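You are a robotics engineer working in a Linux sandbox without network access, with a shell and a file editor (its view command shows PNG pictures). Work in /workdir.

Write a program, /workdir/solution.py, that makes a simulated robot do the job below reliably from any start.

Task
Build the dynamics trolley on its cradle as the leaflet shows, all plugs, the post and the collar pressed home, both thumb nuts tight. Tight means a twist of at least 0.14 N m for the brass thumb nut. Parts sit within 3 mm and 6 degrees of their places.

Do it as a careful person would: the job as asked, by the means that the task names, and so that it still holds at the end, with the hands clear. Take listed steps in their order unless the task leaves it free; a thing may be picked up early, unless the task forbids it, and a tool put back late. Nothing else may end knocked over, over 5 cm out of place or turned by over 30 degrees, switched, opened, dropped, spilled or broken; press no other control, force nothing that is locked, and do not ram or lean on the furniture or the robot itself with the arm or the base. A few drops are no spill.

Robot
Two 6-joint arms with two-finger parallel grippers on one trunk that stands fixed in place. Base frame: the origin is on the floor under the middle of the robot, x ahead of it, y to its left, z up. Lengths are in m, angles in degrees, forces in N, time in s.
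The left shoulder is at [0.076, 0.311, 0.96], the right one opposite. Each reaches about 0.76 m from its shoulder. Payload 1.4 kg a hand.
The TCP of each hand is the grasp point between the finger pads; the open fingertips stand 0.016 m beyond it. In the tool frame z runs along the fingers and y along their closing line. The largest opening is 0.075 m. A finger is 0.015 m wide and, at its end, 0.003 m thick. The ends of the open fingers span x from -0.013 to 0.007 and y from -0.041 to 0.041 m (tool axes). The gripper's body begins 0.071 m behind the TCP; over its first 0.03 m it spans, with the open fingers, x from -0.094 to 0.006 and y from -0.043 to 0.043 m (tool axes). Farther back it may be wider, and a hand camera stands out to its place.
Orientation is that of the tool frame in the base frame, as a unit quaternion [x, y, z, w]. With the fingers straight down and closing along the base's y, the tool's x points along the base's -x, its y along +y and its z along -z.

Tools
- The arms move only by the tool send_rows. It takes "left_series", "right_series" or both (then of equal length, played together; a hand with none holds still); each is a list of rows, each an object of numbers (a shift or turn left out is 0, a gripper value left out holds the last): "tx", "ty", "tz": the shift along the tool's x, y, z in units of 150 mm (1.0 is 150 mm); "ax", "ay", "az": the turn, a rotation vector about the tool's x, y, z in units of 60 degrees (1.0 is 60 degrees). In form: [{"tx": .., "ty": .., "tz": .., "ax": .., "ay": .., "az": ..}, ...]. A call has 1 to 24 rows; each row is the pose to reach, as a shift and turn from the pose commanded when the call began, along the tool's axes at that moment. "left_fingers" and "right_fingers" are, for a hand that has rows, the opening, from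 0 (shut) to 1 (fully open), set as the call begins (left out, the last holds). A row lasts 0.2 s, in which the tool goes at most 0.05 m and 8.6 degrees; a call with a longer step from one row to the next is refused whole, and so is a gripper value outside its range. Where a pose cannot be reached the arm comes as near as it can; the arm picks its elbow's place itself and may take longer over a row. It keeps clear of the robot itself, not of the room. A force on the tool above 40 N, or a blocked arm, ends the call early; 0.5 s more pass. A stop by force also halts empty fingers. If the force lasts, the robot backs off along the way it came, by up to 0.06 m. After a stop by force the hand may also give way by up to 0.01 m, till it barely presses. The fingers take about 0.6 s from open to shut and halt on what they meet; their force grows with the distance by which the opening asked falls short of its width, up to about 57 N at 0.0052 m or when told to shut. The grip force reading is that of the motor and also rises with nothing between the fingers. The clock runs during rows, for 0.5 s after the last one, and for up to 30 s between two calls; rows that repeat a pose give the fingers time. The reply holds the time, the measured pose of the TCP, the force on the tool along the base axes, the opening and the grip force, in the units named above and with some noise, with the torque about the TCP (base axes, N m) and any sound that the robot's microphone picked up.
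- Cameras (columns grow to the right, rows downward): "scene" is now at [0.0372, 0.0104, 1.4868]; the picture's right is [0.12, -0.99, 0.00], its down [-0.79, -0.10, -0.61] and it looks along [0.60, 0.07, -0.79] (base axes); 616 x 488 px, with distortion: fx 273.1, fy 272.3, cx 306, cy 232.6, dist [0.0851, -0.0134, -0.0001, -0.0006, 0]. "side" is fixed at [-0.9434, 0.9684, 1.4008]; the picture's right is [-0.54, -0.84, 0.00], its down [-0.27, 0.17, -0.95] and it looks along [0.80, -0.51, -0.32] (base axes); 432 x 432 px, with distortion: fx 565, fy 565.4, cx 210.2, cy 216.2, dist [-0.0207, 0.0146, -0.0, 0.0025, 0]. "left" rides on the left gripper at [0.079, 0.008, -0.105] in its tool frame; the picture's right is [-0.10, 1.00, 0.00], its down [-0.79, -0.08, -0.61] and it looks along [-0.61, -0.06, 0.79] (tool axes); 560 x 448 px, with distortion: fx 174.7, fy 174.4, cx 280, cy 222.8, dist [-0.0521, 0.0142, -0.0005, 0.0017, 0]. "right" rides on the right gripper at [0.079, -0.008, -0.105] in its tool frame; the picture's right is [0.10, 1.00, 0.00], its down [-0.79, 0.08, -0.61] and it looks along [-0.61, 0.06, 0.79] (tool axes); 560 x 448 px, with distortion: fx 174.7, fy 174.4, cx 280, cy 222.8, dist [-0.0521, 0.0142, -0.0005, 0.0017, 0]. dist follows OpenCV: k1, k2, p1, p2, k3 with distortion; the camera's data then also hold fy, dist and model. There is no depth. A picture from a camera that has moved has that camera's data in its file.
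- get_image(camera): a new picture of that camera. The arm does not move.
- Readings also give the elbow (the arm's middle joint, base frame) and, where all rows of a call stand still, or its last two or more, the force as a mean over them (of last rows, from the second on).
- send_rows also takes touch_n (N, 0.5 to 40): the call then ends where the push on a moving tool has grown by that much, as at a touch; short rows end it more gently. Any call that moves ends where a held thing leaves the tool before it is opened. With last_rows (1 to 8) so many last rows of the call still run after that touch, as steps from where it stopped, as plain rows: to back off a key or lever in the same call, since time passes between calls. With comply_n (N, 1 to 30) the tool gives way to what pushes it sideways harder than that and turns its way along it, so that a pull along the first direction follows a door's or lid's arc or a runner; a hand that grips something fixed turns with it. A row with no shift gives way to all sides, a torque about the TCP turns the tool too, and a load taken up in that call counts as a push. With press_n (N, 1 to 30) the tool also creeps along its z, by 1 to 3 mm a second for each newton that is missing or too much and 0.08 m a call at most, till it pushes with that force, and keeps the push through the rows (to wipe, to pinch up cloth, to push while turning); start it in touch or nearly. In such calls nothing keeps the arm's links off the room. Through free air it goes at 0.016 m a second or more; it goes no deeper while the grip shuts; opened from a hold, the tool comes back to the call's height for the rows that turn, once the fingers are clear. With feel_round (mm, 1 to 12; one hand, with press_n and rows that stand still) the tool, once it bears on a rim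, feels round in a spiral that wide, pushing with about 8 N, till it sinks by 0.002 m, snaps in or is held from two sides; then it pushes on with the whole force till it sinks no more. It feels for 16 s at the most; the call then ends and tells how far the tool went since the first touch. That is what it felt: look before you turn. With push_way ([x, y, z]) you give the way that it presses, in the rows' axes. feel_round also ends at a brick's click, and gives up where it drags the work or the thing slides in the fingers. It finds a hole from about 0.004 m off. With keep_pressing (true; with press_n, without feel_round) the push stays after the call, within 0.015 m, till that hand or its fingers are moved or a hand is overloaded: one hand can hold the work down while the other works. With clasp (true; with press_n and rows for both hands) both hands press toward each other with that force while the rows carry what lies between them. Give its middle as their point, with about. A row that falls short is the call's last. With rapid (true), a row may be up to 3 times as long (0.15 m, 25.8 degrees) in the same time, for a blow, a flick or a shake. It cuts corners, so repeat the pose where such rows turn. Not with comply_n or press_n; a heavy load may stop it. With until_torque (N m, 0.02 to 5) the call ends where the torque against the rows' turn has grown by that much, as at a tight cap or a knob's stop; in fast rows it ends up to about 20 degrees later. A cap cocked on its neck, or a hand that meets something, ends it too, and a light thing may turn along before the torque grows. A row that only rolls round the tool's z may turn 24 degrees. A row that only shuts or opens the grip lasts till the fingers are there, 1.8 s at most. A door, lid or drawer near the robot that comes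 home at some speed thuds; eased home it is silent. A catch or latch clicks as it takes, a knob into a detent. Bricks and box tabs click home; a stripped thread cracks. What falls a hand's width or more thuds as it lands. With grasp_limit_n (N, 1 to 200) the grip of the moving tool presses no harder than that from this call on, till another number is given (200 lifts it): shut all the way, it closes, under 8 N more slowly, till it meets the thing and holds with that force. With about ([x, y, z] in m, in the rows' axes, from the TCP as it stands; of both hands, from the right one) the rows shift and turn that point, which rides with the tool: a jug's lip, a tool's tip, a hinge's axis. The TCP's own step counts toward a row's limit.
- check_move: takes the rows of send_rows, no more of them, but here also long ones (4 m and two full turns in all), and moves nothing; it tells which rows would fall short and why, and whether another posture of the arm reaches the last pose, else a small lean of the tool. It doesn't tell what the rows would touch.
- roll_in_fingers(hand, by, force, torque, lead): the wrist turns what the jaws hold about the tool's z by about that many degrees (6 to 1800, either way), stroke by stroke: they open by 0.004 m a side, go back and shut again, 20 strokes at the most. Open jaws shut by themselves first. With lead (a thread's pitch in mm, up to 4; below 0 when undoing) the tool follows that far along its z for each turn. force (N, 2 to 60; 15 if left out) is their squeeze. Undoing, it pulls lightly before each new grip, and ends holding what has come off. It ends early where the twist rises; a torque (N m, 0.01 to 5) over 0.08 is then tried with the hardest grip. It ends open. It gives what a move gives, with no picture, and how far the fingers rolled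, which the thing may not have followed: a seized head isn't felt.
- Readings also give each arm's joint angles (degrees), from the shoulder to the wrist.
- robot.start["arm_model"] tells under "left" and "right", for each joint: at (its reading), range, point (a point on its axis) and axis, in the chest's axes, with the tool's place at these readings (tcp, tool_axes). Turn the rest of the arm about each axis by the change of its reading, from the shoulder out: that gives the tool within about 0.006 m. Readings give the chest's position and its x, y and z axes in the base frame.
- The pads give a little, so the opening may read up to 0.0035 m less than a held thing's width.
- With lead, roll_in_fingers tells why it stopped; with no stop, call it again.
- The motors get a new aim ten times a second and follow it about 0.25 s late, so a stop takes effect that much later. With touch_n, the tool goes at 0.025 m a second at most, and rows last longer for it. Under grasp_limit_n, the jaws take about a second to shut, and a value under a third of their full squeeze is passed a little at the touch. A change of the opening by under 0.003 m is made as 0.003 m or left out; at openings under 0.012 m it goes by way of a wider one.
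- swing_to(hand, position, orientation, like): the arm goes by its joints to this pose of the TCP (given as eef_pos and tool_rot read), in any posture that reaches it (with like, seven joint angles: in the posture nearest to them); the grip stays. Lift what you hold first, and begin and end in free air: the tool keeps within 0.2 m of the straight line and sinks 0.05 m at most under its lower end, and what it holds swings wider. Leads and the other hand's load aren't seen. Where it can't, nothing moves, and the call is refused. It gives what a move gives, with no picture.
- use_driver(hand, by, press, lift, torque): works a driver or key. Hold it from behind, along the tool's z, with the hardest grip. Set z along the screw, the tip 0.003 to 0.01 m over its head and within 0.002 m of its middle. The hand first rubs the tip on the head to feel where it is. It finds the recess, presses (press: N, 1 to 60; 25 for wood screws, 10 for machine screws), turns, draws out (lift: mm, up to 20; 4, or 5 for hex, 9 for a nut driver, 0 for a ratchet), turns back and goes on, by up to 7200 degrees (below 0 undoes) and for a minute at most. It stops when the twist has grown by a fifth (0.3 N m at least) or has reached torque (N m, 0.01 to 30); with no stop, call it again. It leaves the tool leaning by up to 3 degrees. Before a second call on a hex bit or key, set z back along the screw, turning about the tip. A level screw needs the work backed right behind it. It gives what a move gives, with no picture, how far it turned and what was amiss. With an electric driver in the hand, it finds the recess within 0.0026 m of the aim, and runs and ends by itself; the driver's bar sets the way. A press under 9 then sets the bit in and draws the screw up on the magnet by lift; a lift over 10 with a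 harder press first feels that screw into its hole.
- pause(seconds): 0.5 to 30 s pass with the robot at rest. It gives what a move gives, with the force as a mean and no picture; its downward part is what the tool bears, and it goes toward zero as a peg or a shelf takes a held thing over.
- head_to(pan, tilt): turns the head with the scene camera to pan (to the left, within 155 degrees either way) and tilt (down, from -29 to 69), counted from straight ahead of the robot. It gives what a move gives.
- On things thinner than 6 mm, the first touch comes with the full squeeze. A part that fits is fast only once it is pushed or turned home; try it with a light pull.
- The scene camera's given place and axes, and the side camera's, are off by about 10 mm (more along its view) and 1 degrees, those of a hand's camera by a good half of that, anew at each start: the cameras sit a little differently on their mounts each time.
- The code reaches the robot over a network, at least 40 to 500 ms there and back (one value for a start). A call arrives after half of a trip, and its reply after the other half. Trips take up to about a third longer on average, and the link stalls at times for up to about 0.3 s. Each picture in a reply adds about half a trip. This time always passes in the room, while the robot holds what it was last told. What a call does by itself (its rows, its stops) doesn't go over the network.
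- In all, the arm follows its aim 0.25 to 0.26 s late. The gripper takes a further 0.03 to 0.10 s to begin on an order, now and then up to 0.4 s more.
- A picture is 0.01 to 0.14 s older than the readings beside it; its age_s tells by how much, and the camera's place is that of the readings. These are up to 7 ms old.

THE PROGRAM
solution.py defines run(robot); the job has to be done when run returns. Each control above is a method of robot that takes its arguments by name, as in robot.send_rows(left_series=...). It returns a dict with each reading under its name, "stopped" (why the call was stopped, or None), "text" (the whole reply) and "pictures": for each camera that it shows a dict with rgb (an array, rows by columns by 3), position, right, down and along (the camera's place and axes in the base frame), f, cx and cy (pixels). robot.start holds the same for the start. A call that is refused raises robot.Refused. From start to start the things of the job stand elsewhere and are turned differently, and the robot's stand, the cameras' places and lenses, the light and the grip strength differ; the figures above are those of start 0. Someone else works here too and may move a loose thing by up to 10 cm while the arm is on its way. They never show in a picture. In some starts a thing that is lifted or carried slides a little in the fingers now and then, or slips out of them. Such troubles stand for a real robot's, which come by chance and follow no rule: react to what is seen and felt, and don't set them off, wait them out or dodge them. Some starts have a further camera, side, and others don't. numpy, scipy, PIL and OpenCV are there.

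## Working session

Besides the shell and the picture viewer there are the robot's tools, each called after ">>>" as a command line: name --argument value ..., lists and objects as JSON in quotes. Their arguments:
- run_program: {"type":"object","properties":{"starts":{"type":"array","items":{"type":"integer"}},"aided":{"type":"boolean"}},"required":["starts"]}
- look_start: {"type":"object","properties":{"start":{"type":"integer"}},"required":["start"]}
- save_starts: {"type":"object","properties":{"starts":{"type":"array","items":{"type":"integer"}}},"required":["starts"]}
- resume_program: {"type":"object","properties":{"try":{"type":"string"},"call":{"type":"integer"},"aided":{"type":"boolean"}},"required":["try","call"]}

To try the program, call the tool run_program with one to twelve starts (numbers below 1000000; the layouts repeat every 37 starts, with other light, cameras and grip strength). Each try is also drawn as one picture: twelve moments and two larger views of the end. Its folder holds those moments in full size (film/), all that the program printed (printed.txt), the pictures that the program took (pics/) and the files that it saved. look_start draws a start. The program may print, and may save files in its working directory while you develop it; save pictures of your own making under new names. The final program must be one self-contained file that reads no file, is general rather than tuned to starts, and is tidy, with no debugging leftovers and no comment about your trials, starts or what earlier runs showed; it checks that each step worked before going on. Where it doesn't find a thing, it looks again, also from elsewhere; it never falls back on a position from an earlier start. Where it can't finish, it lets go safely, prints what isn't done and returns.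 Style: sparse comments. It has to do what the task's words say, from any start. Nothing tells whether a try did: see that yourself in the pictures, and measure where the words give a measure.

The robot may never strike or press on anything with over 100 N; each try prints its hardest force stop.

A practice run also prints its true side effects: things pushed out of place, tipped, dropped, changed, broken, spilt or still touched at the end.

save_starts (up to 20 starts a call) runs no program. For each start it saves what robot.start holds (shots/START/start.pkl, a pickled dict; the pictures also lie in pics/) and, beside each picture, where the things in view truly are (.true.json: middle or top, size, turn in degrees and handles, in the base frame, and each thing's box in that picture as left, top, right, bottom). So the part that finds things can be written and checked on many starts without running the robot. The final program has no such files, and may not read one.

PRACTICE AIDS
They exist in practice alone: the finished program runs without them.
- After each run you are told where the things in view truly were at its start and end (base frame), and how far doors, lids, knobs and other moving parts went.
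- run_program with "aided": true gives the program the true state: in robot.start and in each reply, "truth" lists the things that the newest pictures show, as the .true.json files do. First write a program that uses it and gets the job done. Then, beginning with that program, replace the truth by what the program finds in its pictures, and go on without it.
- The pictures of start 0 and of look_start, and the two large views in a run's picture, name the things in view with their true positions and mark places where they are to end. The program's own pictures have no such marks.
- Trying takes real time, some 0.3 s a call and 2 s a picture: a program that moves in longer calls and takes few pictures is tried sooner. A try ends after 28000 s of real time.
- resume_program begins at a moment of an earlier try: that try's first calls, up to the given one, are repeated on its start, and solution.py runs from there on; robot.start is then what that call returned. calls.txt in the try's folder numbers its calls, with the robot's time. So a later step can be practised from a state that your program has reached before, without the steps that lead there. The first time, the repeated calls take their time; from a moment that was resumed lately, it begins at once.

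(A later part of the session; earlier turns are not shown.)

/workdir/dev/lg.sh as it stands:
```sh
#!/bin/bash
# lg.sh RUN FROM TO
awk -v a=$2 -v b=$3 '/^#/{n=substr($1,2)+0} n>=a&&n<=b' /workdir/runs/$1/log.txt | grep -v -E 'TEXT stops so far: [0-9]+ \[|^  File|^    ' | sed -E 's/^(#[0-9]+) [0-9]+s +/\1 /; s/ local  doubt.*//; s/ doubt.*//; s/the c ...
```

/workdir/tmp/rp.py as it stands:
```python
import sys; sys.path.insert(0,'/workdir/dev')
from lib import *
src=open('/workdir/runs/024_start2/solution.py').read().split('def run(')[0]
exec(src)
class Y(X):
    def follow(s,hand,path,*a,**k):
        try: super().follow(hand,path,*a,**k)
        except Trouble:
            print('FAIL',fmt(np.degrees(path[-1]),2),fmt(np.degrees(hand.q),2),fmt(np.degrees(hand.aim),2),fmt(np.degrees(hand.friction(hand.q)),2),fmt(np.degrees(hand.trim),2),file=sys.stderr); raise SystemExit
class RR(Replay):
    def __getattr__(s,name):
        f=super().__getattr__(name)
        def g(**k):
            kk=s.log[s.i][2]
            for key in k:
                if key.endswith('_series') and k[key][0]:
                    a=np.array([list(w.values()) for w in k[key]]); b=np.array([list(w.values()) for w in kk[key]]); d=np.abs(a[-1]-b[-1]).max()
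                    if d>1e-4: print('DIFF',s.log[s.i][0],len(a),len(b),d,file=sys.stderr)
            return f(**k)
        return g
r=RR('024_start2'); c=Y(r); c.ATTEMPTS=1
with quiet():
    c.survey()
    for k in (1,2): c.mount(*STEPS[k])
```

```bash
cd /workdir && cat src/l_run.py src/k_turn.py
```

```text
class Builder(Turner):
    """Works through the leaflet and deals with what goes wrong."""

    ATTEMPTS = 9

    def __init__(self, robot):
        super().__init__(robot)
        self.todo = list(STEPS)

    def pick_up(self, part, whim):
        """Takes a part in hand; returns the grips that bring it to its seat."""
        if part.kind.thin and part.parent is self.knob.parent:
            self.draw_near(part, whim)
        _, grips = self.plan(part, None, whim)
        if grips is None:
            raise Trouble(f'no grip brings the {part.name} to its place')
        self.grasp(part, grips[0])
        return grips

    def pass_card(self, card, whim):
        """Passes the card from hand to hand till it can be set in, with a good look before each step."""
        for _ in range(5):
            self.examine(card)
            _, grips = self.plan(card, self.grip_on(card), whim)
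            if grips is None:
                break
            if len(grips) > 1:
                self.hand_over(card, grips[1])
            if len(grips) < 3:
                return
        raise Trouble('no grip brings the card to its place')

    def bring(self, part, attempt):
        """Takes a part from wherever it is to its seat; returns the hands that have it in view."""
        whim, grips = 0.5 * min(attempt, 3), None
        if self.holder(part) and not part.kind.thin:
            if attempt % 3 != 2:
                _, grips = self.plan(part, self.grip_on(part), whim)
            if grips is None:
                self.set_down(part)
        if part.snapped or part.stuck:
            return []
        if not self.holder(part):
            if attempt or not part.found:
                eye = self.refind(part)
                if self.is_home(part) or part.kind.pressed and self.is_started(part) and attempt % 3 != 2:
                    return [eye]
            grips = self.pick_up(part, whim)
        if part.kind.thin and (grips is None or len(grips) > 1):
            self.pass_card(part, whim)
        else:
            for grip in grips[1:]:
                self.hand_over(part, grip)
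        eyes = self.insert(part)
        self.release(part)
        return eyes

    def come_to_rest(self, hand):
        part = hand.held
        if part and part.parent is not hand:
            hand.held = None
        elif part and not self.grips_something(hand):
            hand.held = None
            self.lose(part, hand.pose[:3, 3])
        self.relax(hand)
        if not hand.synced:
            self.swing(hand, hand.q + hand.bias)

    def get_clear(self, hand):
        other, part = self.other(hand), hand.held
        if not part and other.held and norm(hand.pose[:3, 3] - other.pose[:3, 3]) < 150:
            self.back_off(hand, other.held)
        elif part and (part.snapped or part.stuck or part.kind.pressed and self.is_started(part)):
            self.release(part)
        elif self.clearance(hand, [hand.q], 10)[0] < 10:
            if part:
                self.draw_out(part)
                self.slide(hand, at(z=part.travel + 10) @ hand.pose, 6, free=False)
            else:
                self.let_go(hand)

    def withdraw(self):
        """Gets both hands into free air, whatever they were doing."""
        loaded_first = sorted(self.hands, key=lambda hand: -norm(hand.aim - hand.q))
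        empty_first = sorted(self.hands, key=lambda hand: hand.held is not None)
        for action, hands in ((self.come_to_rest, loaded_first), (self.get_clear, empty_first)):
            for hand in hands:
                with contextlib.suppress(Trouble):
                    action(hand)

    def persist(self, what, action):
        """Calls an action with the number of the attempt till it works."""
        for attempt in range(self.ATTEMPTS):
            try:
                if attempt:
                    self.withdraw()
                return action(attempt)
            except FAULTS as trouble:
                print(f'{what.capitalize()}, attempt {attempt + 1}: {trouble}.')
        raise Trouble(f'{what} failed')

    def lean(self, card):
        """Lets the card go in a little aslant, as its slot allows, if the arms are too short to hold it upright there."""
        poses, widths, costs, *_ = card.kind.grips
        for degrees, hand in itertools.product((0, 1.5, -1.5, 3, -3, 4.5, -4.5), self.hands):
            stand = Stand(self, hand, card, card.carrier.pose @ card.place @ turn(EX, degrees), poses, widths, card.travel + 18, 1)
            stand.costs[stand.room < 4] = np.inf
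            if len(stand.choice(costs, 6)) == 6:
                card.place = card.place @ turn(EX, degrees)
                return

    def mount(self, name, carrier, place, travel):
        part = self.current = min((p for p in self.parts if p.name == name and not p.seated), key=lambda p: not p.found)
        part.carrier, part.place, part.travel = next(b for b in self.things if b.name == carrier), place, travel

        if part.kind.thin:
            self.lean(part)

        def fit(attempt):
            eyes = self.bring(part, attempt) if not part.seated else []
            if not part.seated:
                self.confirm(part, eyes, attempt > 2)
            for eye in eyes[1:]:
                self.travel(eye, eye.home)

        self.persist(f'fitting the {name}', fit)
        if name == 'nut':
            self.persist('tightening the nut', lambda attempt: self.tighten(part))
        if name == 'clip':
            # A plug can snap in a little aslant, which would show on the card.
            self.persist('pressing the clip flat', lambda attempt: attempt > 1 or self.poke(part, attempt))

    def build(self):
        self.persist('looking round', lambda attempt: self.survey())
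        while self.todo:
            self.mount(*self.todo[0])
            del self.todo[0]
        self.persist('putting the board back', self.put_back)
        self.persist('parking the hands', lambda attempt: self.park())

    def give_up(self):
        """Lays down what is held and takes the hands away, as far as that can be done."""
        def lay_down():
            for part in filter(self.holder, self.parts):
                self.set_down(part)

        for action in (self.withdraw, lay_down, self.put_back, self.park):
            try:
                action()
            except FAULTS as trouble:
                print(f'While clearing away: {trouble}.')


def run(robot):
    builder = Builder(robot)
    try:
        builder.build()
    except Trouble as trouble:
        builder.give_up()
        print(f'Stopped: {trouble}. Not done:', ', '.join(name for name, *_ in builder.todo) or 'parking the hands')
    else:
        print('The trolley is built.')
class Turner(Fitter):
    """Screws the thumb nuts down."""

    THREAD, FULL_TURN, NOTCH = 5.8, 2150, 15
    # The twist is taken well over the 0.14 N m that are asked, since the joints feel it only roughly.
    SQUEEZE, TIGHT = 42, 0.22

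    def strokes(self, nut, seat):
        """A hand, and its grips in the seat's frame along the longest clockwise stroke that it can make."""
        poses, widths, costs, *_ = nut.kind.grips
        chosen = np.flatnonzero((poses[:, 2, 2] < -0.3) & (costs < costs.min() + 1))
        best, count = (-np.inf, None, None), len(nut.kind.same)
        for hand in self.hands:
            stand = Stand(self, hand, nut, seat, poses[chosen], widths[chosen] + 4, 6, 1)
            for n, i in enumerate(chosen):
                ring = np.tile(stand.costs[n], 2)
                for first, length in itertools.product(range(count), range(4, 12)):
                    merit = length - 1.5 * ring[first:first + length].max() - 2 * costs[i]
                    if merit > best[0]:
                        tools = stand.tools[n, (first + np.arange(length)[::-1]) % count]
                        gap = self.gaps(tools, hand_points(hand.name, widths[i] + PLAY + 4), 6.5, [nut]).min()
                        steady = np.abs(np.diff(hand.joints(tools), axis=0)).max() < 1
                        merit -= 0.7 * (6.5 - gap)
                        if steady and gap > 2.5 and merit > best[0]:
                            best = merit, hand, inv(seat) @ tools
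        if best[1] is None:
            raise Trouble('no hand can turn the nut')
        return best[1:]

    def nut_place(self, nut, turned):
        return at(z=-self.THREAD * min(turned / self.FULL_TURN, 1)) @ nut.place

    def arc(self, hand, nut, grips, advance):
        """Joint angles along a stroke, which follows the thread and bears down a little."""
        places = [self.nut_place(nut, nut.turned + advance * k) for k in range(len(grips))]
        return [hand.nearest(T) for T in at(z=-0.5) @ nut.carrier.pose @ np.array(places) @ grips]

    def twists(self, hand, nut, path):
        """Makes a stroke by half notches and yields the clockwise twist that the joints give at each."""
        for before, q in zip(path, path[1:]):
            for half in np.linspace(before, q, 5)[1:].reshape(2, 2, 6):
                self.follow(hand, list(half), free=False)
                yield (hand.torque + np.cross(hand.pose[:3, 3] - nut.pose[:3, 3], hand.force) / 1000)[2]

    def tighten(self, nut):
        hand, grips = self.strokes(nut, nut.carrier.pose @ self.nut_place(nut, np.inf))
        width, sweep = nut.kind.grips.widths[0], self.NOTCH * (len(grips) - 1)
        first = Grip(hand, grips[0], width + 4)
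        self.advance(nut, first, self.approach(nut, first), 0)

        def rewind():
            self.relax(hand, width + PLAY + 4)
            self.follow(hand, self.arc(hand, nut, grips, 0)[-2::-1], free=False)

        def take_hold():
            nut.local = self.nut_place(nut, nut.turned)
            if nut.turned % 500 < sweep:
                self.look(hand, *self.surroundings(nut))
            tool = nut.pose @ grips[0]
            self.settle(hand, tool, apply(tool, (0, 0, 12)), spread(1.3, 2), 3)
            self.shut(hand, nut, width, self.SQUEEZE)

        while nut.turned + sweep < self.FULL_TURN:
            take_hold()
            self.follow(hand, self.arc(hand, nut, grips, self.NOTCH)[1:], free=False)
            nut.turned += sweep
            rewind()
        # Strokes with open fingers tell how much of the twist is the joints' own friction.
        idle = []
        for _ in range(2):
            idle.append(list(self.twists(hand, nut, self.arc(hand, nut, grips, 0))))
            rewind()
        felt, limit, tight = [0], nut.turned + sweep + 450, False
        while nut.turned < limit and not tight:
            take_hold()
            for twist, friction in zip(self.twists(hand, nut, self.arc(hand, nut, grips, self.NOTCH)), np.mean(idle, 0)):
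                nut.turned += self.NOTCH / 2
                felt.append(twist - friction)
                tight = np.mean(felt[-2:]) > self.TIGHT + 0.08 * (nut.turned < self.FULL_TURN + 20)
                if tight:
                    break
            else:
                rewind()
        self.let_go(hand)
        nut.put(nut.carrier, self.nut_place(nut, np.inf), spread((0.3, 0.3, 2.5), 0.5))
        self.look(hand, *self.family(self.cradle))
        left = self.height(nut) + self.THREAD
        if not tight or left > 2.5:
            nut.turned = self.FULL_TURN * np.clip(1 - left / self.THREAD, 0, 0.9)
            raise Trouble('the nut is not tight')
        nut.put(nut.carrier, self.nut_place(nut, np.inf), spread(0.3, 0.5))
```

```bash
cd /workdir && cat src/g_cell.py; cat src/e_belief.py
```

```text
class Trouble(Exception):
    """A step did not work as meant."""


FAULTS = Trouble, ArithmeticError, ValueError, cv2.error


class Cell:
    """The robot and what it knows of the table: looking, clearances and moves."""

    def __init__(self, robot):
        self.robot, self.belief = robot, Belief()
        self.hands = [Hand(self.belief, name, robot.start) for name in HANDS]
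        top, others = room_shapes(520, 0)
        self.table = Body(self.belief, 'table', top, None, at(z=TABLE), spread((0, 0, 1.5), 0))
        self.room = Body(self.belief, 'room', others, None, np.eye(4), np.zeros(6))
        self.head = Body(self.belief, 'scene', None, None, np.eye(4), np.zeros(6))
        self.things, self.current = [], None

    def other(self, hand):
        return self.hands[hand is self.hands[0]]

    def bodies(self):
        return self.hands + self.things + [self.table, self.room]

    def take_picture(self, hand):
        name = hand.name if hand else 'scene'
        picture = Picture(self.robot.get_image(camera=name)['pictures'][name])
        if hand:
            hand.moved_to(hand.chain.solve(picture.stated @ inv(hand.mount)))
            hand.picture = picture
        return picture

    def look(self, hand, *wanted):
        """Takes a picture with a hand's camera; returns how well each wanted body shows in it."""
        picture = self.take_picture(hand)
        if not hand.held and hand.opening > 20:
            self.belief.fit(picture, hand.camera, self.bodies(), [hand])
        return self.belief.see(picture, hand.camera, self.bodies(), wanted)

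    def gaps(self, tools, points, limit, ignore=()):
        """For each tool pose, the least distance of points in its frame to the things around."""
        if len(tools) > 500:
            points = np.broadcast_to(points, (len(tools), *points.shape[-2:]))
            return np.concatenate([self.gaps(tools[k:k + 500], points[k:k + 500], limit, ignore) for k in range(0, len(tools), 500)])
        world = apply(tools, points)
        best = np.full(world.shape[:-2], float(limit))
        low, high = world.reshape(-1, 3).min(0), world.reshape(-1, 3).max(0)
        for body in self.things + [self.table, self.room]:
            if body not in ignore and body.parent not in self.hands:
                T = body.pose
                corners = apply(T, body.shape.corners)
                if (corners.min(0) - limit < high).all() and (corners.max(0) + limit > low).all():
                    best = np.minimum(best, body.shape.distance(apply(inv(T), world), limit).min(-1))
        return best

    def load_points(self, hand):
        points = hand_points(hand.name, hand.opening)
        return np.vstack([points, apply(hand.held.local, hand.held.shape.skin(5))]) if hand.held else points

    def arms_gap(self, hand, q, other_q, limit, links_only=False):
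        """The least distance between the two arms, with what they hold."""
        other = self.other(hand)
        mine, theirs = hand.spheres(q), other.spheres(other_q)
        T, U = hand.pose_at(q), other.pose_at(other_q)
        best = min(limit, norm(mine[:, None] - theirs).min() - 84)
        for arm, tool, balls in ((hand, T, theirs), (other, U, mine)):
            best = min(best, arm.shape.distance(apply(inv(tool), balls), limit + 42).min() - 42)
        if not links_only and norm(T[:3, 3] - U[:3, 3]) < 480:
            points = apply(inv(U) @ T, self.load_points(hand))
            best = min(best, other.shape.distance(points, limit).min())
            if other.held:
                best = min(best, other.held.shape.distance(apply(inv(other.held.local), points), limit).min())
        return best

    def clearance(self, hand, path, limit):
        links = self.room.shape.distance(np.array([hand.spheres(q)[4:] for q in path]), limit + 50).min(1) - 50
        return np.minimum(links, self.gaps(np.array([hand.pose_at(q) for q in path]), self.load_points(hand), limit))

    def is_free(self, hand, path, margin):
        """Whether a path keeps a margin to everything, or draws clear of what is closer at its ends."""
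        other = self.other(hand).q
        tips = np.array([apply(hand.pose_at(q), [(0, 0, 30), (90, 0, -110), (-90, 0, -80)]) for q in path])
        run = np.r_[0, np.cumsum(norm(np.diff(tips, axis=0)).max(1) + 1e-6)]

        def keeps(gap, limit, spacing):
            along = np.linspace(0, run[-1], int(run[-1] / spacing) + 2)
            gaps = gap(np.array([np.interp(along, run, joint) for joint in path.T]).T, limit)
            ends = np.minimum(gaps[0] + 0.25 * np.maximum(along - 25, 0), gaps[-1] + 0.25 * np.maximum(along[::-1] - 25, 0))
            return (gaps >= np.minimum(ends, limit) - 1.5).all()

        return (hand.chain.room(path, EASE).min() > min(hand.chain.room(path[0], EASE), 0) - 0.5
                and all(keeps(functools.partial(self.clearance, hand), margin, spacing) for spacing in (40, 9))
                and keeps(lambda qs, limit: np.array([self.arms_gap(hand, q, other, limit) for q in qs]), margin + 10, 22))

    def call(self, control, **arguments):
        try:
            reply = control(**arguments)
        except self.robot.Refused as refusal:
            raise Trouble(f'a move was refused: {refusal}') from None
        if self.current and 'snap' in (reply.get('heard') or ''):
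            self.current.snapped = True
        for hand in self.hands:
            hand.read(reply)
        return reply

    def send(self, hand, aims, opening=None, **options):
        """Plays joint aims as rows."""
        if not np.isfinite(aims).all():
            raise Trouble(f'the {hand.name} arm cannot reach')
        scale = np.repeat([150, np.pi / 3], 3)
        if opening is not None:
            hand.asked = float(np.clip(opening, 0, 75))
            options[hand.name + '_fingers'] = hand.asked / 75
        rows, last = [], hand.aim
        low, high = hand.chain.bounds(21)
        for aim in np.clip(aims, low + 0.005, high - 0.005):
            d = unstep(inv(hand.chain.pose(last)) @ hand.chain.pose(aim))
            count = int(max(norm(d[:3]) / 42, np.degrees(norm(d[3:])) / 7.8)) + 1
            rows += list(np.linspace(last, aim, count + 1)[1:])
            last = aim
        for first in range(0, len(rows), 24):
            back, part = inv(hand.chain.pose(hand.aim)), rows[first:first + 24]
            series = [dict(zip(('tx', 'ty', 'tz', 'ax', 'ay', 'az'), (unstep(back @ hand.chain.pose(q)) / scale).tolist()))
                      for q in part]
            reply = self.call(self.robot.send_rows, **{hand.name + '_series': series}, **options)
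            hand.aim = part[-1]
            if reply['stopped']:
                for each in self.hands:
                    each.aim, each.synced = each.q, False
                hand.emptied = 'left the tool' in reply['stopped']
                raise Trouble(f'the {hand.name} arm stopped: {reply["stopped"]}')
            if 'out of reach' in reply['text']:
                hand.synced = False
                raise Trouble(f'the {hand.name} arm fell short')
        return reply

    def relax(self, hand, opening=None, **options):
        """Takes the load off the joints where they stand, and works the fingers."""
        self.send(hand, [hand.q + hand.bias] * 2, opening, **options)

    def follow(self, hand, path, rest=1, free=True, **options):
        """Draws the joints along a path; in free air their friction is learnt from where they end."""
        before, last = hand.q, path[-2] if len(path) > 1 else hand.q
        if np.abs(path[-1] - last).max() > np.radians(2):
            path = path[:-1] + [last + (path[-1] - last) * share for share in (0.5, 0.75, 0.9, 1)]
        aims = hand.lead(path)
        self.send(hand, aims + aims[-1:] * rest, **options)
        goal = hand.pose_at(path[-1])
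        if free and hand.synced and (norm(goal[:3, 3] - hand.pose[:3, 3]) > 20 or angle(goal, hand.pose) > 5):
            hand.synced = False
            raise Trouble(f'the {hand.name} arm is held up')
        pull = (hand.aim - hand.bias - path[-1]) / hand.friction(path[-1])
        moved = (np.abs(pull) > 0.99) & (np.abs(hand.q - before) > np.radians(0.1))
        miss = np.clip(path[-1] - hand.q, -0.008, 0.008) * moved * (free and hand.q[2] > np.radians(48))
        hand.drag = np.clip(hand.drag + 0.15 * miss * pull, 0.001, 0.02)
        hand.trim = hand.trim + 0.12 * miss

    def slide(self, hand, T, pace=12.0, **options):
        """Moves the tool in a straight line, as far as the arm allows."""
        start = hand.pose
        count = int(max(norm(T[:3, 3] - start[:3, 3]), 3 * angle(start, T)) / pace) + 1
        self.follow(hand, [hand.nearest(blend(start, T, (k + 1) / count)) for k in range(count)], **options)

    def route(self, hand, goal, detours=27, margin=22):
        """A free path of the joints to the goal, or None."""
        def raised(q, height):
            for lift in (height, height / 2, 0):
                T = at(z=lift) @ hand.pose_at(q)
                if lift == 0 or hand.room(T) > 0:
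                    return hand.joints(T)

        def backed(q):
            T = hand.pose_at(q) @ at(z=-70)
            return hand.joints(T) if hand.room(T) > 0 else q

        tops = [[raised(hand.q, h), raised(goal, h)] for h in (60, 140)] + [[backed(hand.q), backed(goal)]]
        ways = [[]] + tops + [[a, hand.home, b] for a, b in tops]
        ways += [[tops[k % 3][0], (hand.q + goal + hand.home) / 3 + self.belief.random.normal(0, 0.3, 6), tops[k // 3 % 3][1]]
                 for k in range(detours)]
        for way in ways:
            path = [hand.q]
            for q in way + [goal]:
                A, B = hand.pose_at(path[-1]), hand.pose_at(q)
                size = max(norm(A[:3, 3] - B[:3, 3]) / 28, angle(A, B) / 6, np.degrees(np.abs(q - path[-1]).max()) / 6)
                path += list(np.linspace(path[-1], q, int(size) + 2)[1:])
            if self.is_free(hand, np.array(path), margin):
                return path[1:]
        return None

    def travel(self, hand, goal, opening=None, shoo=True):
        """Goes to a pose or to joint angles through free air; shoo sends the other arm out of the way if need be."""
        if goal.ndim == 2:
            pose, goal = goal, hand.nearest(goal)
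            if norm((hand.pose_at(goal) - pose)[:3, 3]) > 15:
                raise Trouble(f'the {hand.name} arm cannot reach')
        other = self.other(hand)
        path = self.route(hand, goal) if not shoo or self.arms_gap(hand, goal, other.q, 22) >= 22 else None
        if path is None and shoo and np.abs(other.q - other.home).max() > 0.1:
            away = self.route(other, other.home) or self.route(other, other.home, margin=9)
            if away:
                self.follow(other, away)
            path = self.route(hand, goal)
        path = path or self.route(hand, goal, margin=9)
        if path is None:
            raise Trouble(f'the {hand.name} arm has no free way')
        self.follow(hand, path, opening=opening)
        if not hand.synced and min(self.clearance(hand, [hand.q], 25)[0], self.arms_gap(hand, hand.q, other.q, 25)) >= 20:
            self.swing(hand, goal)

    def swing(self, hand, q):
        """An absolute move, after which the commanded pose is known again."""
        T = hand.chain.pose(q)
        self.call(self.robot.swing_to, hand=hand.name, position=(T[:3, 3] / 1000).tolist(),
                  orientation=Rotation.from_matrix(T[:3, :3]).as_quat().tolist(), like=np.insert(np.degrees(q), 2, 0).tolist())
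        hand.aim, hand.synced = q, True

    def settle(self, hand, T, point, slack, tries=7):
        """Creeps to the pose till a point that rides with the tool is within slack; returns the miss in slacks.

        Its miss is counted after the shoulder alone has brought it to the right height."""
        local = apply(inv(T), point)
        for left in range(tries, -1, -1):
            now = hand.pose
            J = hand.jacobian(apply(now, local))
            weights = np.eye(6)
            weights[:2, 2] = -J[:2, 1] / J[2, 1]
            weights /= slack[:, None]
            miss = weights @ np.r_[point - apply(now, local), rotvec(T[:3, :3] @ now[:3, :3].T)]
            size = max(norm(miss[:2]), np.abs(miss[2:]).max())
            if size < 1 or not left:
                return size
            # Each joint that moves may stick or jump, so as few as possible do.
            options = []
            for use in itertools.product((False, True), repeat=6):
                A = weights @ J * use
                change = np.linalg.solve(A.T @ A + np.eye(6) * 300, A.T @ miss)
                if any(use) and hand.chain.room(hand.q + change, EASE) > min(hand.chain.room(hand.q, EASE), 1) - 0.1:
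                    scatter = np.hypot(hand.SCATTER, 0.25 * change)
                    options.append((((miss - A @ change) ** 2).sum() + ((A * scatter) ** 2).sum(), change))
            if not options:
                return size
            self.jog(hand, min(options, key=lambda option: option[0])[1])

    def jog(self, hand, change):
        """Moves joints by a little. Small steps are made as short pulses, which do not overshoot."""
        way, size, before = np.sign(change), np.abs(change), hand.q
        rest = hand.q + hand.bias
        pulsed = (size < np.radians(0.45)) & (np.arange(6) > 0)
        first = rest + way * (hand.friction(hand.q) + np.where(pulsed, hand.stiction + 1.6 * size, size))
        then = np.where(pulsed, rest + change, first)
        self.send(hand, [np.where(way != 0, aim, hand.aim) for aim in (first, then)])
        short = np.clip(size - (hand.q - before) * way, -0.004, 0.004) * np.abs(way)
        hand.stiction = np.clip(hand.stiction + 0.8 * short * pulsed, -0.003, 0.012)
        hand.drag = np.clip(hand.drag + 0.4 * short * ~pulsed * (short < 0.7 * size), 0.001, 0.02)

    def push_aim(self, hand, force, point):
        load = hand.jacobian(point)[:3].T @ force / hand.STIFFNESS
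        return hand.q + hand.bias + load + np.sign(load) * np.minimum(np.abs(load), hand.friction(hand.q))

    def push(self, hand, force, point):
        """Leans on what the hand touches, with a force at a point."""
        goal = self.push_aim(hand, force, point)
        count = int(np.degrees(np.abs(goal - hand.aim).max()) / 4) + 1
        self.send(hand, list(np.linspace(hand.aim, goal, count + 1)[1:]) + [goal])
def spread(shift, degrees):
    """Standard deviations of a pose, from a number or three for its shift and for its turn."""
    return np.r_[np.ones(3) * shift, np.ones(3) * np.radians(degrees)]


class Belief:
    """One Kalman filter over all poses and over the errors of the arms and cameras."""

    def __init__(self):
        self.cover = np.zeros((0, 0))
        self.owners = []
        self.random = np.random.default_rng(0)

    def enrol(self, owner, sigma):
        n = len(self.cover)
        self.cover = np.pad(self.cover, (0, len(sigma)))
        self.cover[n:, n:] = np.diag(np.square(sigma))
        self.owners.append(owner)
        return slice(n, n + len(sigma))

    def nudge(self, change):
        for owner in self.owners:
            owner.nudge(change[owner.slot])

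    def save(self):
        return self.cover.copy(), [(owner.parent, owner.local.copy()) for owner in self.owners]

    def restore(self, saved):
        self.cover = saved[0].copy()
        for owner, (parent, local) in zip(self.owners, saved[1]):
            owner.parent, owner.local = parent, local.copy()

    def between(self, body, other):
        """How the body's pose relative to the other follows the filter's state, in the body's frame."""
        return twist_map(inv(body.pose)) @ (body.twists() - other.twists())

    def doubt(self, body, other):
        A = self.between(body, other)
        return A @ self.cover @ A.T

    def learn(self, A, gap, sigma):
        gain = np.linalg.solve(A @ self.cover @ A.T + np.diag(np.square(sigma)), A @ self.cover).T
        self.nudge(gain @ gap)
        self.cover -= gain @ A @ self.cover
        self.cover = (self.cover + self.cover.T) / 2

    def search(self, picture, camera, bodies, group, anchor):
        """Tries many poses of the group within its doubt; returns the best as a step in the anchor's frame."""
        scene = [(b.shape, b.pose) for b in bodies]
        wanted = [bodies.index(b) for b in group]
        frame, view, doubt = anchor.pose, camera.pose, self.doubt(anchor, camera)
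        best, cloud, prior = np.eye(4), 1.7 * doubt, np.linalg.pinv(doubt, 1e-12)
        for blur, count in ((2.5, 3000), (1.6, 1500), (1.0, 900), (0.7, 500)):
            move = frame @ best @ inv(frame)
            for k in wanted:
                scene[k] = bodies[k].shape, move @ bodies[k].pose
            outline = Outline(picture, view, scene, wanted, 2.0, 1.6)
            if len(outline.uv) < 10:
                break
            pick = self.random.permutation(len(outline.uv))[:200]
            steps = self.random.multivariate_normal(np.zeros(6), cloud, count, check_valid='ignore')
            steps[0] = 0
            shifts = np.einsum('nij,kj->kni', outline.motion()[pick] @ twist_map(frame @ best), steps)
            if blur > 1 and np.median(norm(shifts)) < 1.2 * blur:
                continue
            total = steps + unstep(best)
            score = outline.match(outline.uv[pick] + shifts, blur, 1.2 * blur + 0.7, pick).mean(1)
            top = np.argsort(0.002 * ((total @ prior) * total).sum(1) - score)[:25]
            best, cloud = best @ step(steps[top[0]]), np.cov(steps[top].T) + 0.02 * cloud
        return unstep(best)

    def fit(self, picture, camera, bodies, group):
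        """Matches a group that moves as one to the picture; returns how well each body shows."""
        saved, anchor, n = self.save(), group[0], len(self.cover)
        wanted = [bodies.index(b) for b in group]

        def trace():
            return Outline(picture, camera.pose, [(b.shape, b.pose) for b in bodies], wanted)

        outline, total = trace(), np.zeros(n)
        if len(outline.uv) < 10:
            return {}
        A = self.between(anchor, camera)
        motion = outline.motion() @ twist_map(anchor.pose) @ A
        if np.median(((motion @ self.cover) * motion).sum((1, 2))) > 1.0:
            found = self.search(picture, camera, bodies, group, anchor)
            total = self.cover @ A.T @ np.linalg.solve(A @ self.cover @ A.T + 1e-12 * np.eye(6), found)
            self.nudge(total)
            outline = trace()
        for reach in (3, 2, 2):
            if len(outline.uv) < 10:
                self.restore(saved)
                return {}
            offset, weight = outline.measure(outline.uv, reach)
            across = np.einsum('ni,nij->nj', outline.normal, outline.motion())
            members = [(outline.body == k, bodies[k].twists() - camera.twists()) for k in wanted if k in outline.body]
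            change = np.zeros(n)
            for _ in range(4):
                H, g = np.zeros((n, n)), np.zeros(n)
                for own, twists in members:
                    J, r = across[own], offset[own]
                    w = weight[own] / (1 + ((r - J @ (twists @ change)) / (reach / 3)) ** 2)
                    w /= 0.3 ** 2 * (1 + w.sum() / 60)
                    # Blur may swell or shrink a whole outline, so its size says little.
                    swell = J.T @ w / (w.sum() + 0.25 ** -2)
                    H += twists.T @ (J.T @ (J * w[:, None]) - np.outer(swell, J.T @ w)) @ twists
                    g += twists.T @ (J.T @ (w * r) - swell * (w @ r))
                after = np.linalg.solve(np.eye(n) + self.cover @ H, self.cover)
                change = after @ (g + H @ total) - total
            self.nudge(change)
            total += change
            outline = trace()
            if norm(change @ np.swapaxes(motion, 1, 2)).max() < 0.4:
                break
        match = outline.match() if len(outline.uv) else np.zeros(0)
        if len(match) < 10 or match.mean() < 0.22:
            self.restore(saved)
            return {b: 0.0 for b in group}
        self.cover = (after + after.T) / 2
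        return {bodies[k]: match[outline.body == k].mean() for k in wanted if (outline.body == k).sum() >= 8}

    def see(self, picture, camera, bodies, wanted):
        """Learns from one picture, group by group, the large and well known things first."""
        todo, scores = list(wanted), {}
        while todo:
            anchor = todo[0]
            slack = [np.diag(self.doubt(b, anchor)) @ np.repeat([1, b.shape.radius ** 2], 3) for b in todo]
            group = [b for b, s in zip(todo, slack) if s < 2.0 ** 2]
            scores.update(self.fit(picture, camera, bodies, group))
            todo = [b for b in todo if b not in group]
        return scores


class Body:
    """A rigid thing, placed relative to its parent."""

    def __init__(self, belief, name, shape, parent, local, sigma):
        self.belief, self.name, self.shape, self.parent, self.local = belief, name, shape, parent, local.copy()
        self.slot = belief.enrol(self, sigma)

    @property
    def pose(self):
        return self.local if self.parent is None else self.parent.pose @ self.local

    @property
    def middle(self):
        return apply(self.pose, self.shape.centre) if self.shape else self.pose[:3, 3]

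    def nudge(self, change):
        self.local = self.local @ step(change)

    def twists(self):
        out = np.zeros((6, len(self.belief.cover))) if self.parent is None else self.parent.twists()
        out[:, self.slot] = twist_map(self.pose)
        return out

    def attach(self, parent):
        """Gives the body a new parent and leaves it where it is."""
        F = np.eye(len(self.belief.cover))
        F[self.slot] = self.belief.between(self, parent)
        self.belief.cover = F @ self.belief.cover @ F.T
        self.parent, self.local = parent, inv(parent.pose) @ self.pose

    def loosen(self, sigma, frame=None):
        """Adds doubt, given about the body's middle along the axes of a frame (the world's if None)."""
        axes = at(*self.middle)
        if frame is not None:
            axes[:3, :3] = frame[:3, :3]
        G = twist_map(inv(self.pose) @ axes) * sigma
        self.belief.cover[self.slot, self.slot] += G @ G.T

    def put(self, parent, local, sigma):
        """Forgets what was known and starts again from this place."""
        self.parent, self.local = parent, local.copy()
        self.belief.cover[self.slot] = self.belief.cover[:, self.slot] = 0
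        self.loosen(sigma)
```

```bash
cd /workdir && bash dev/lg.sh 037_start220 225 250 | cut -c1-260; cat tmp/jq.py; cat tmp/d2.py
```

```text
#227 TEXT heard: snap [-3.3 1.0 2.7]
#228 press [0 0 -11] [-0.5 -0.2 0.7]5 T? [-3 1 16]
#232 DONE 4 keeper cpu 41
#232 PLAN tow eye 16.0 [('r', 17, 20), ('l', 17, 90), ('r', 17, 180), ('l', 17, 30)] 3s
#234 look r board 0.80 tow eye 0.84
#236 look r board 0.76 tow eye 0.73
#240 TEXT stopped in row 2 (right hand): the force on the tool passed its limit at 81 N (the readings are from after the stop);  [-1.0 -0.2 0.8]
#240 closed 29.0/17.4 [-4.6 4.6 -5.7][-1.0 -0.8 0.1]
#240 TROUBLE Trouble the right arm stopped: stopped in row 2 (right hand): the force on the tool passed its limit at 81 N (the readings are from after the stop);  send106
Fitting the tow eye, attempt 1: the right arm stopped: stopped in row 2 (right hand): the force on the tool passed its limit at 81 N (the readings are from after the stop
#248 look r board 0.68 tow eye 0.75
import sys; sys.path.insert(0,'/workdir/dev')
from lib import *
for a in sys.argv[1:]:
    run,h,ns=a.split(':'); L=calls(f'/workdir/runs/{run}'); a,b=map(int,ns.split('-')); print(run)
    for n in range(a,b+1):
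        nm,k,r=L[n]
        if nm=='send_rows' and h+'_series' in k:
            R=Rotation.from_quat(r[h+'_tool_rot']).as_matrix()
            cm=[fmt(R@np.array([last['tx'],last['ty'],last['tz']])*150,0) for last in (k[h+'_series'][0],k[h+'_series'][-1])]
            print('  ',n,len(k[h+'_series']),'cmd',*cm,'pos',fmt(np.array(r[h+'_eef_pos'])*1000),'q',fmt(np.delete(r[h+'_joint angles'],2)),'F',fmt(r[h+'_ft_force'],0),f"{r[h+'_opening']*1000:.1f}",{a:b for a,b in k.items() if 'series' not in a})
        else: print('  ',n,nm,list(k))
import sys; sys.path.insert(0,'/workdir/dev')
from rp import *
import rp
fl=Finder.floors; gs=Finder.guess
def floors(s,spot):
    r=fl(s,spot); print('floors',fmt(spot),r, 'head',s.head.pose[:3,3]); return r
def guess(s,picture,camera,body,poses,reach,blur):
    sc,p=gs(s,picture,camera,body,poses,reach,blur); k=np.argsort(-sc)[:3]; print('guess',len(poses),[(round(sc[i],1),six(unstep(p[i]))) for i in k]); return sc,p
Finder.floors=floors; Finder.guess=guess
c=state("037_start188",221,loud=True)
```

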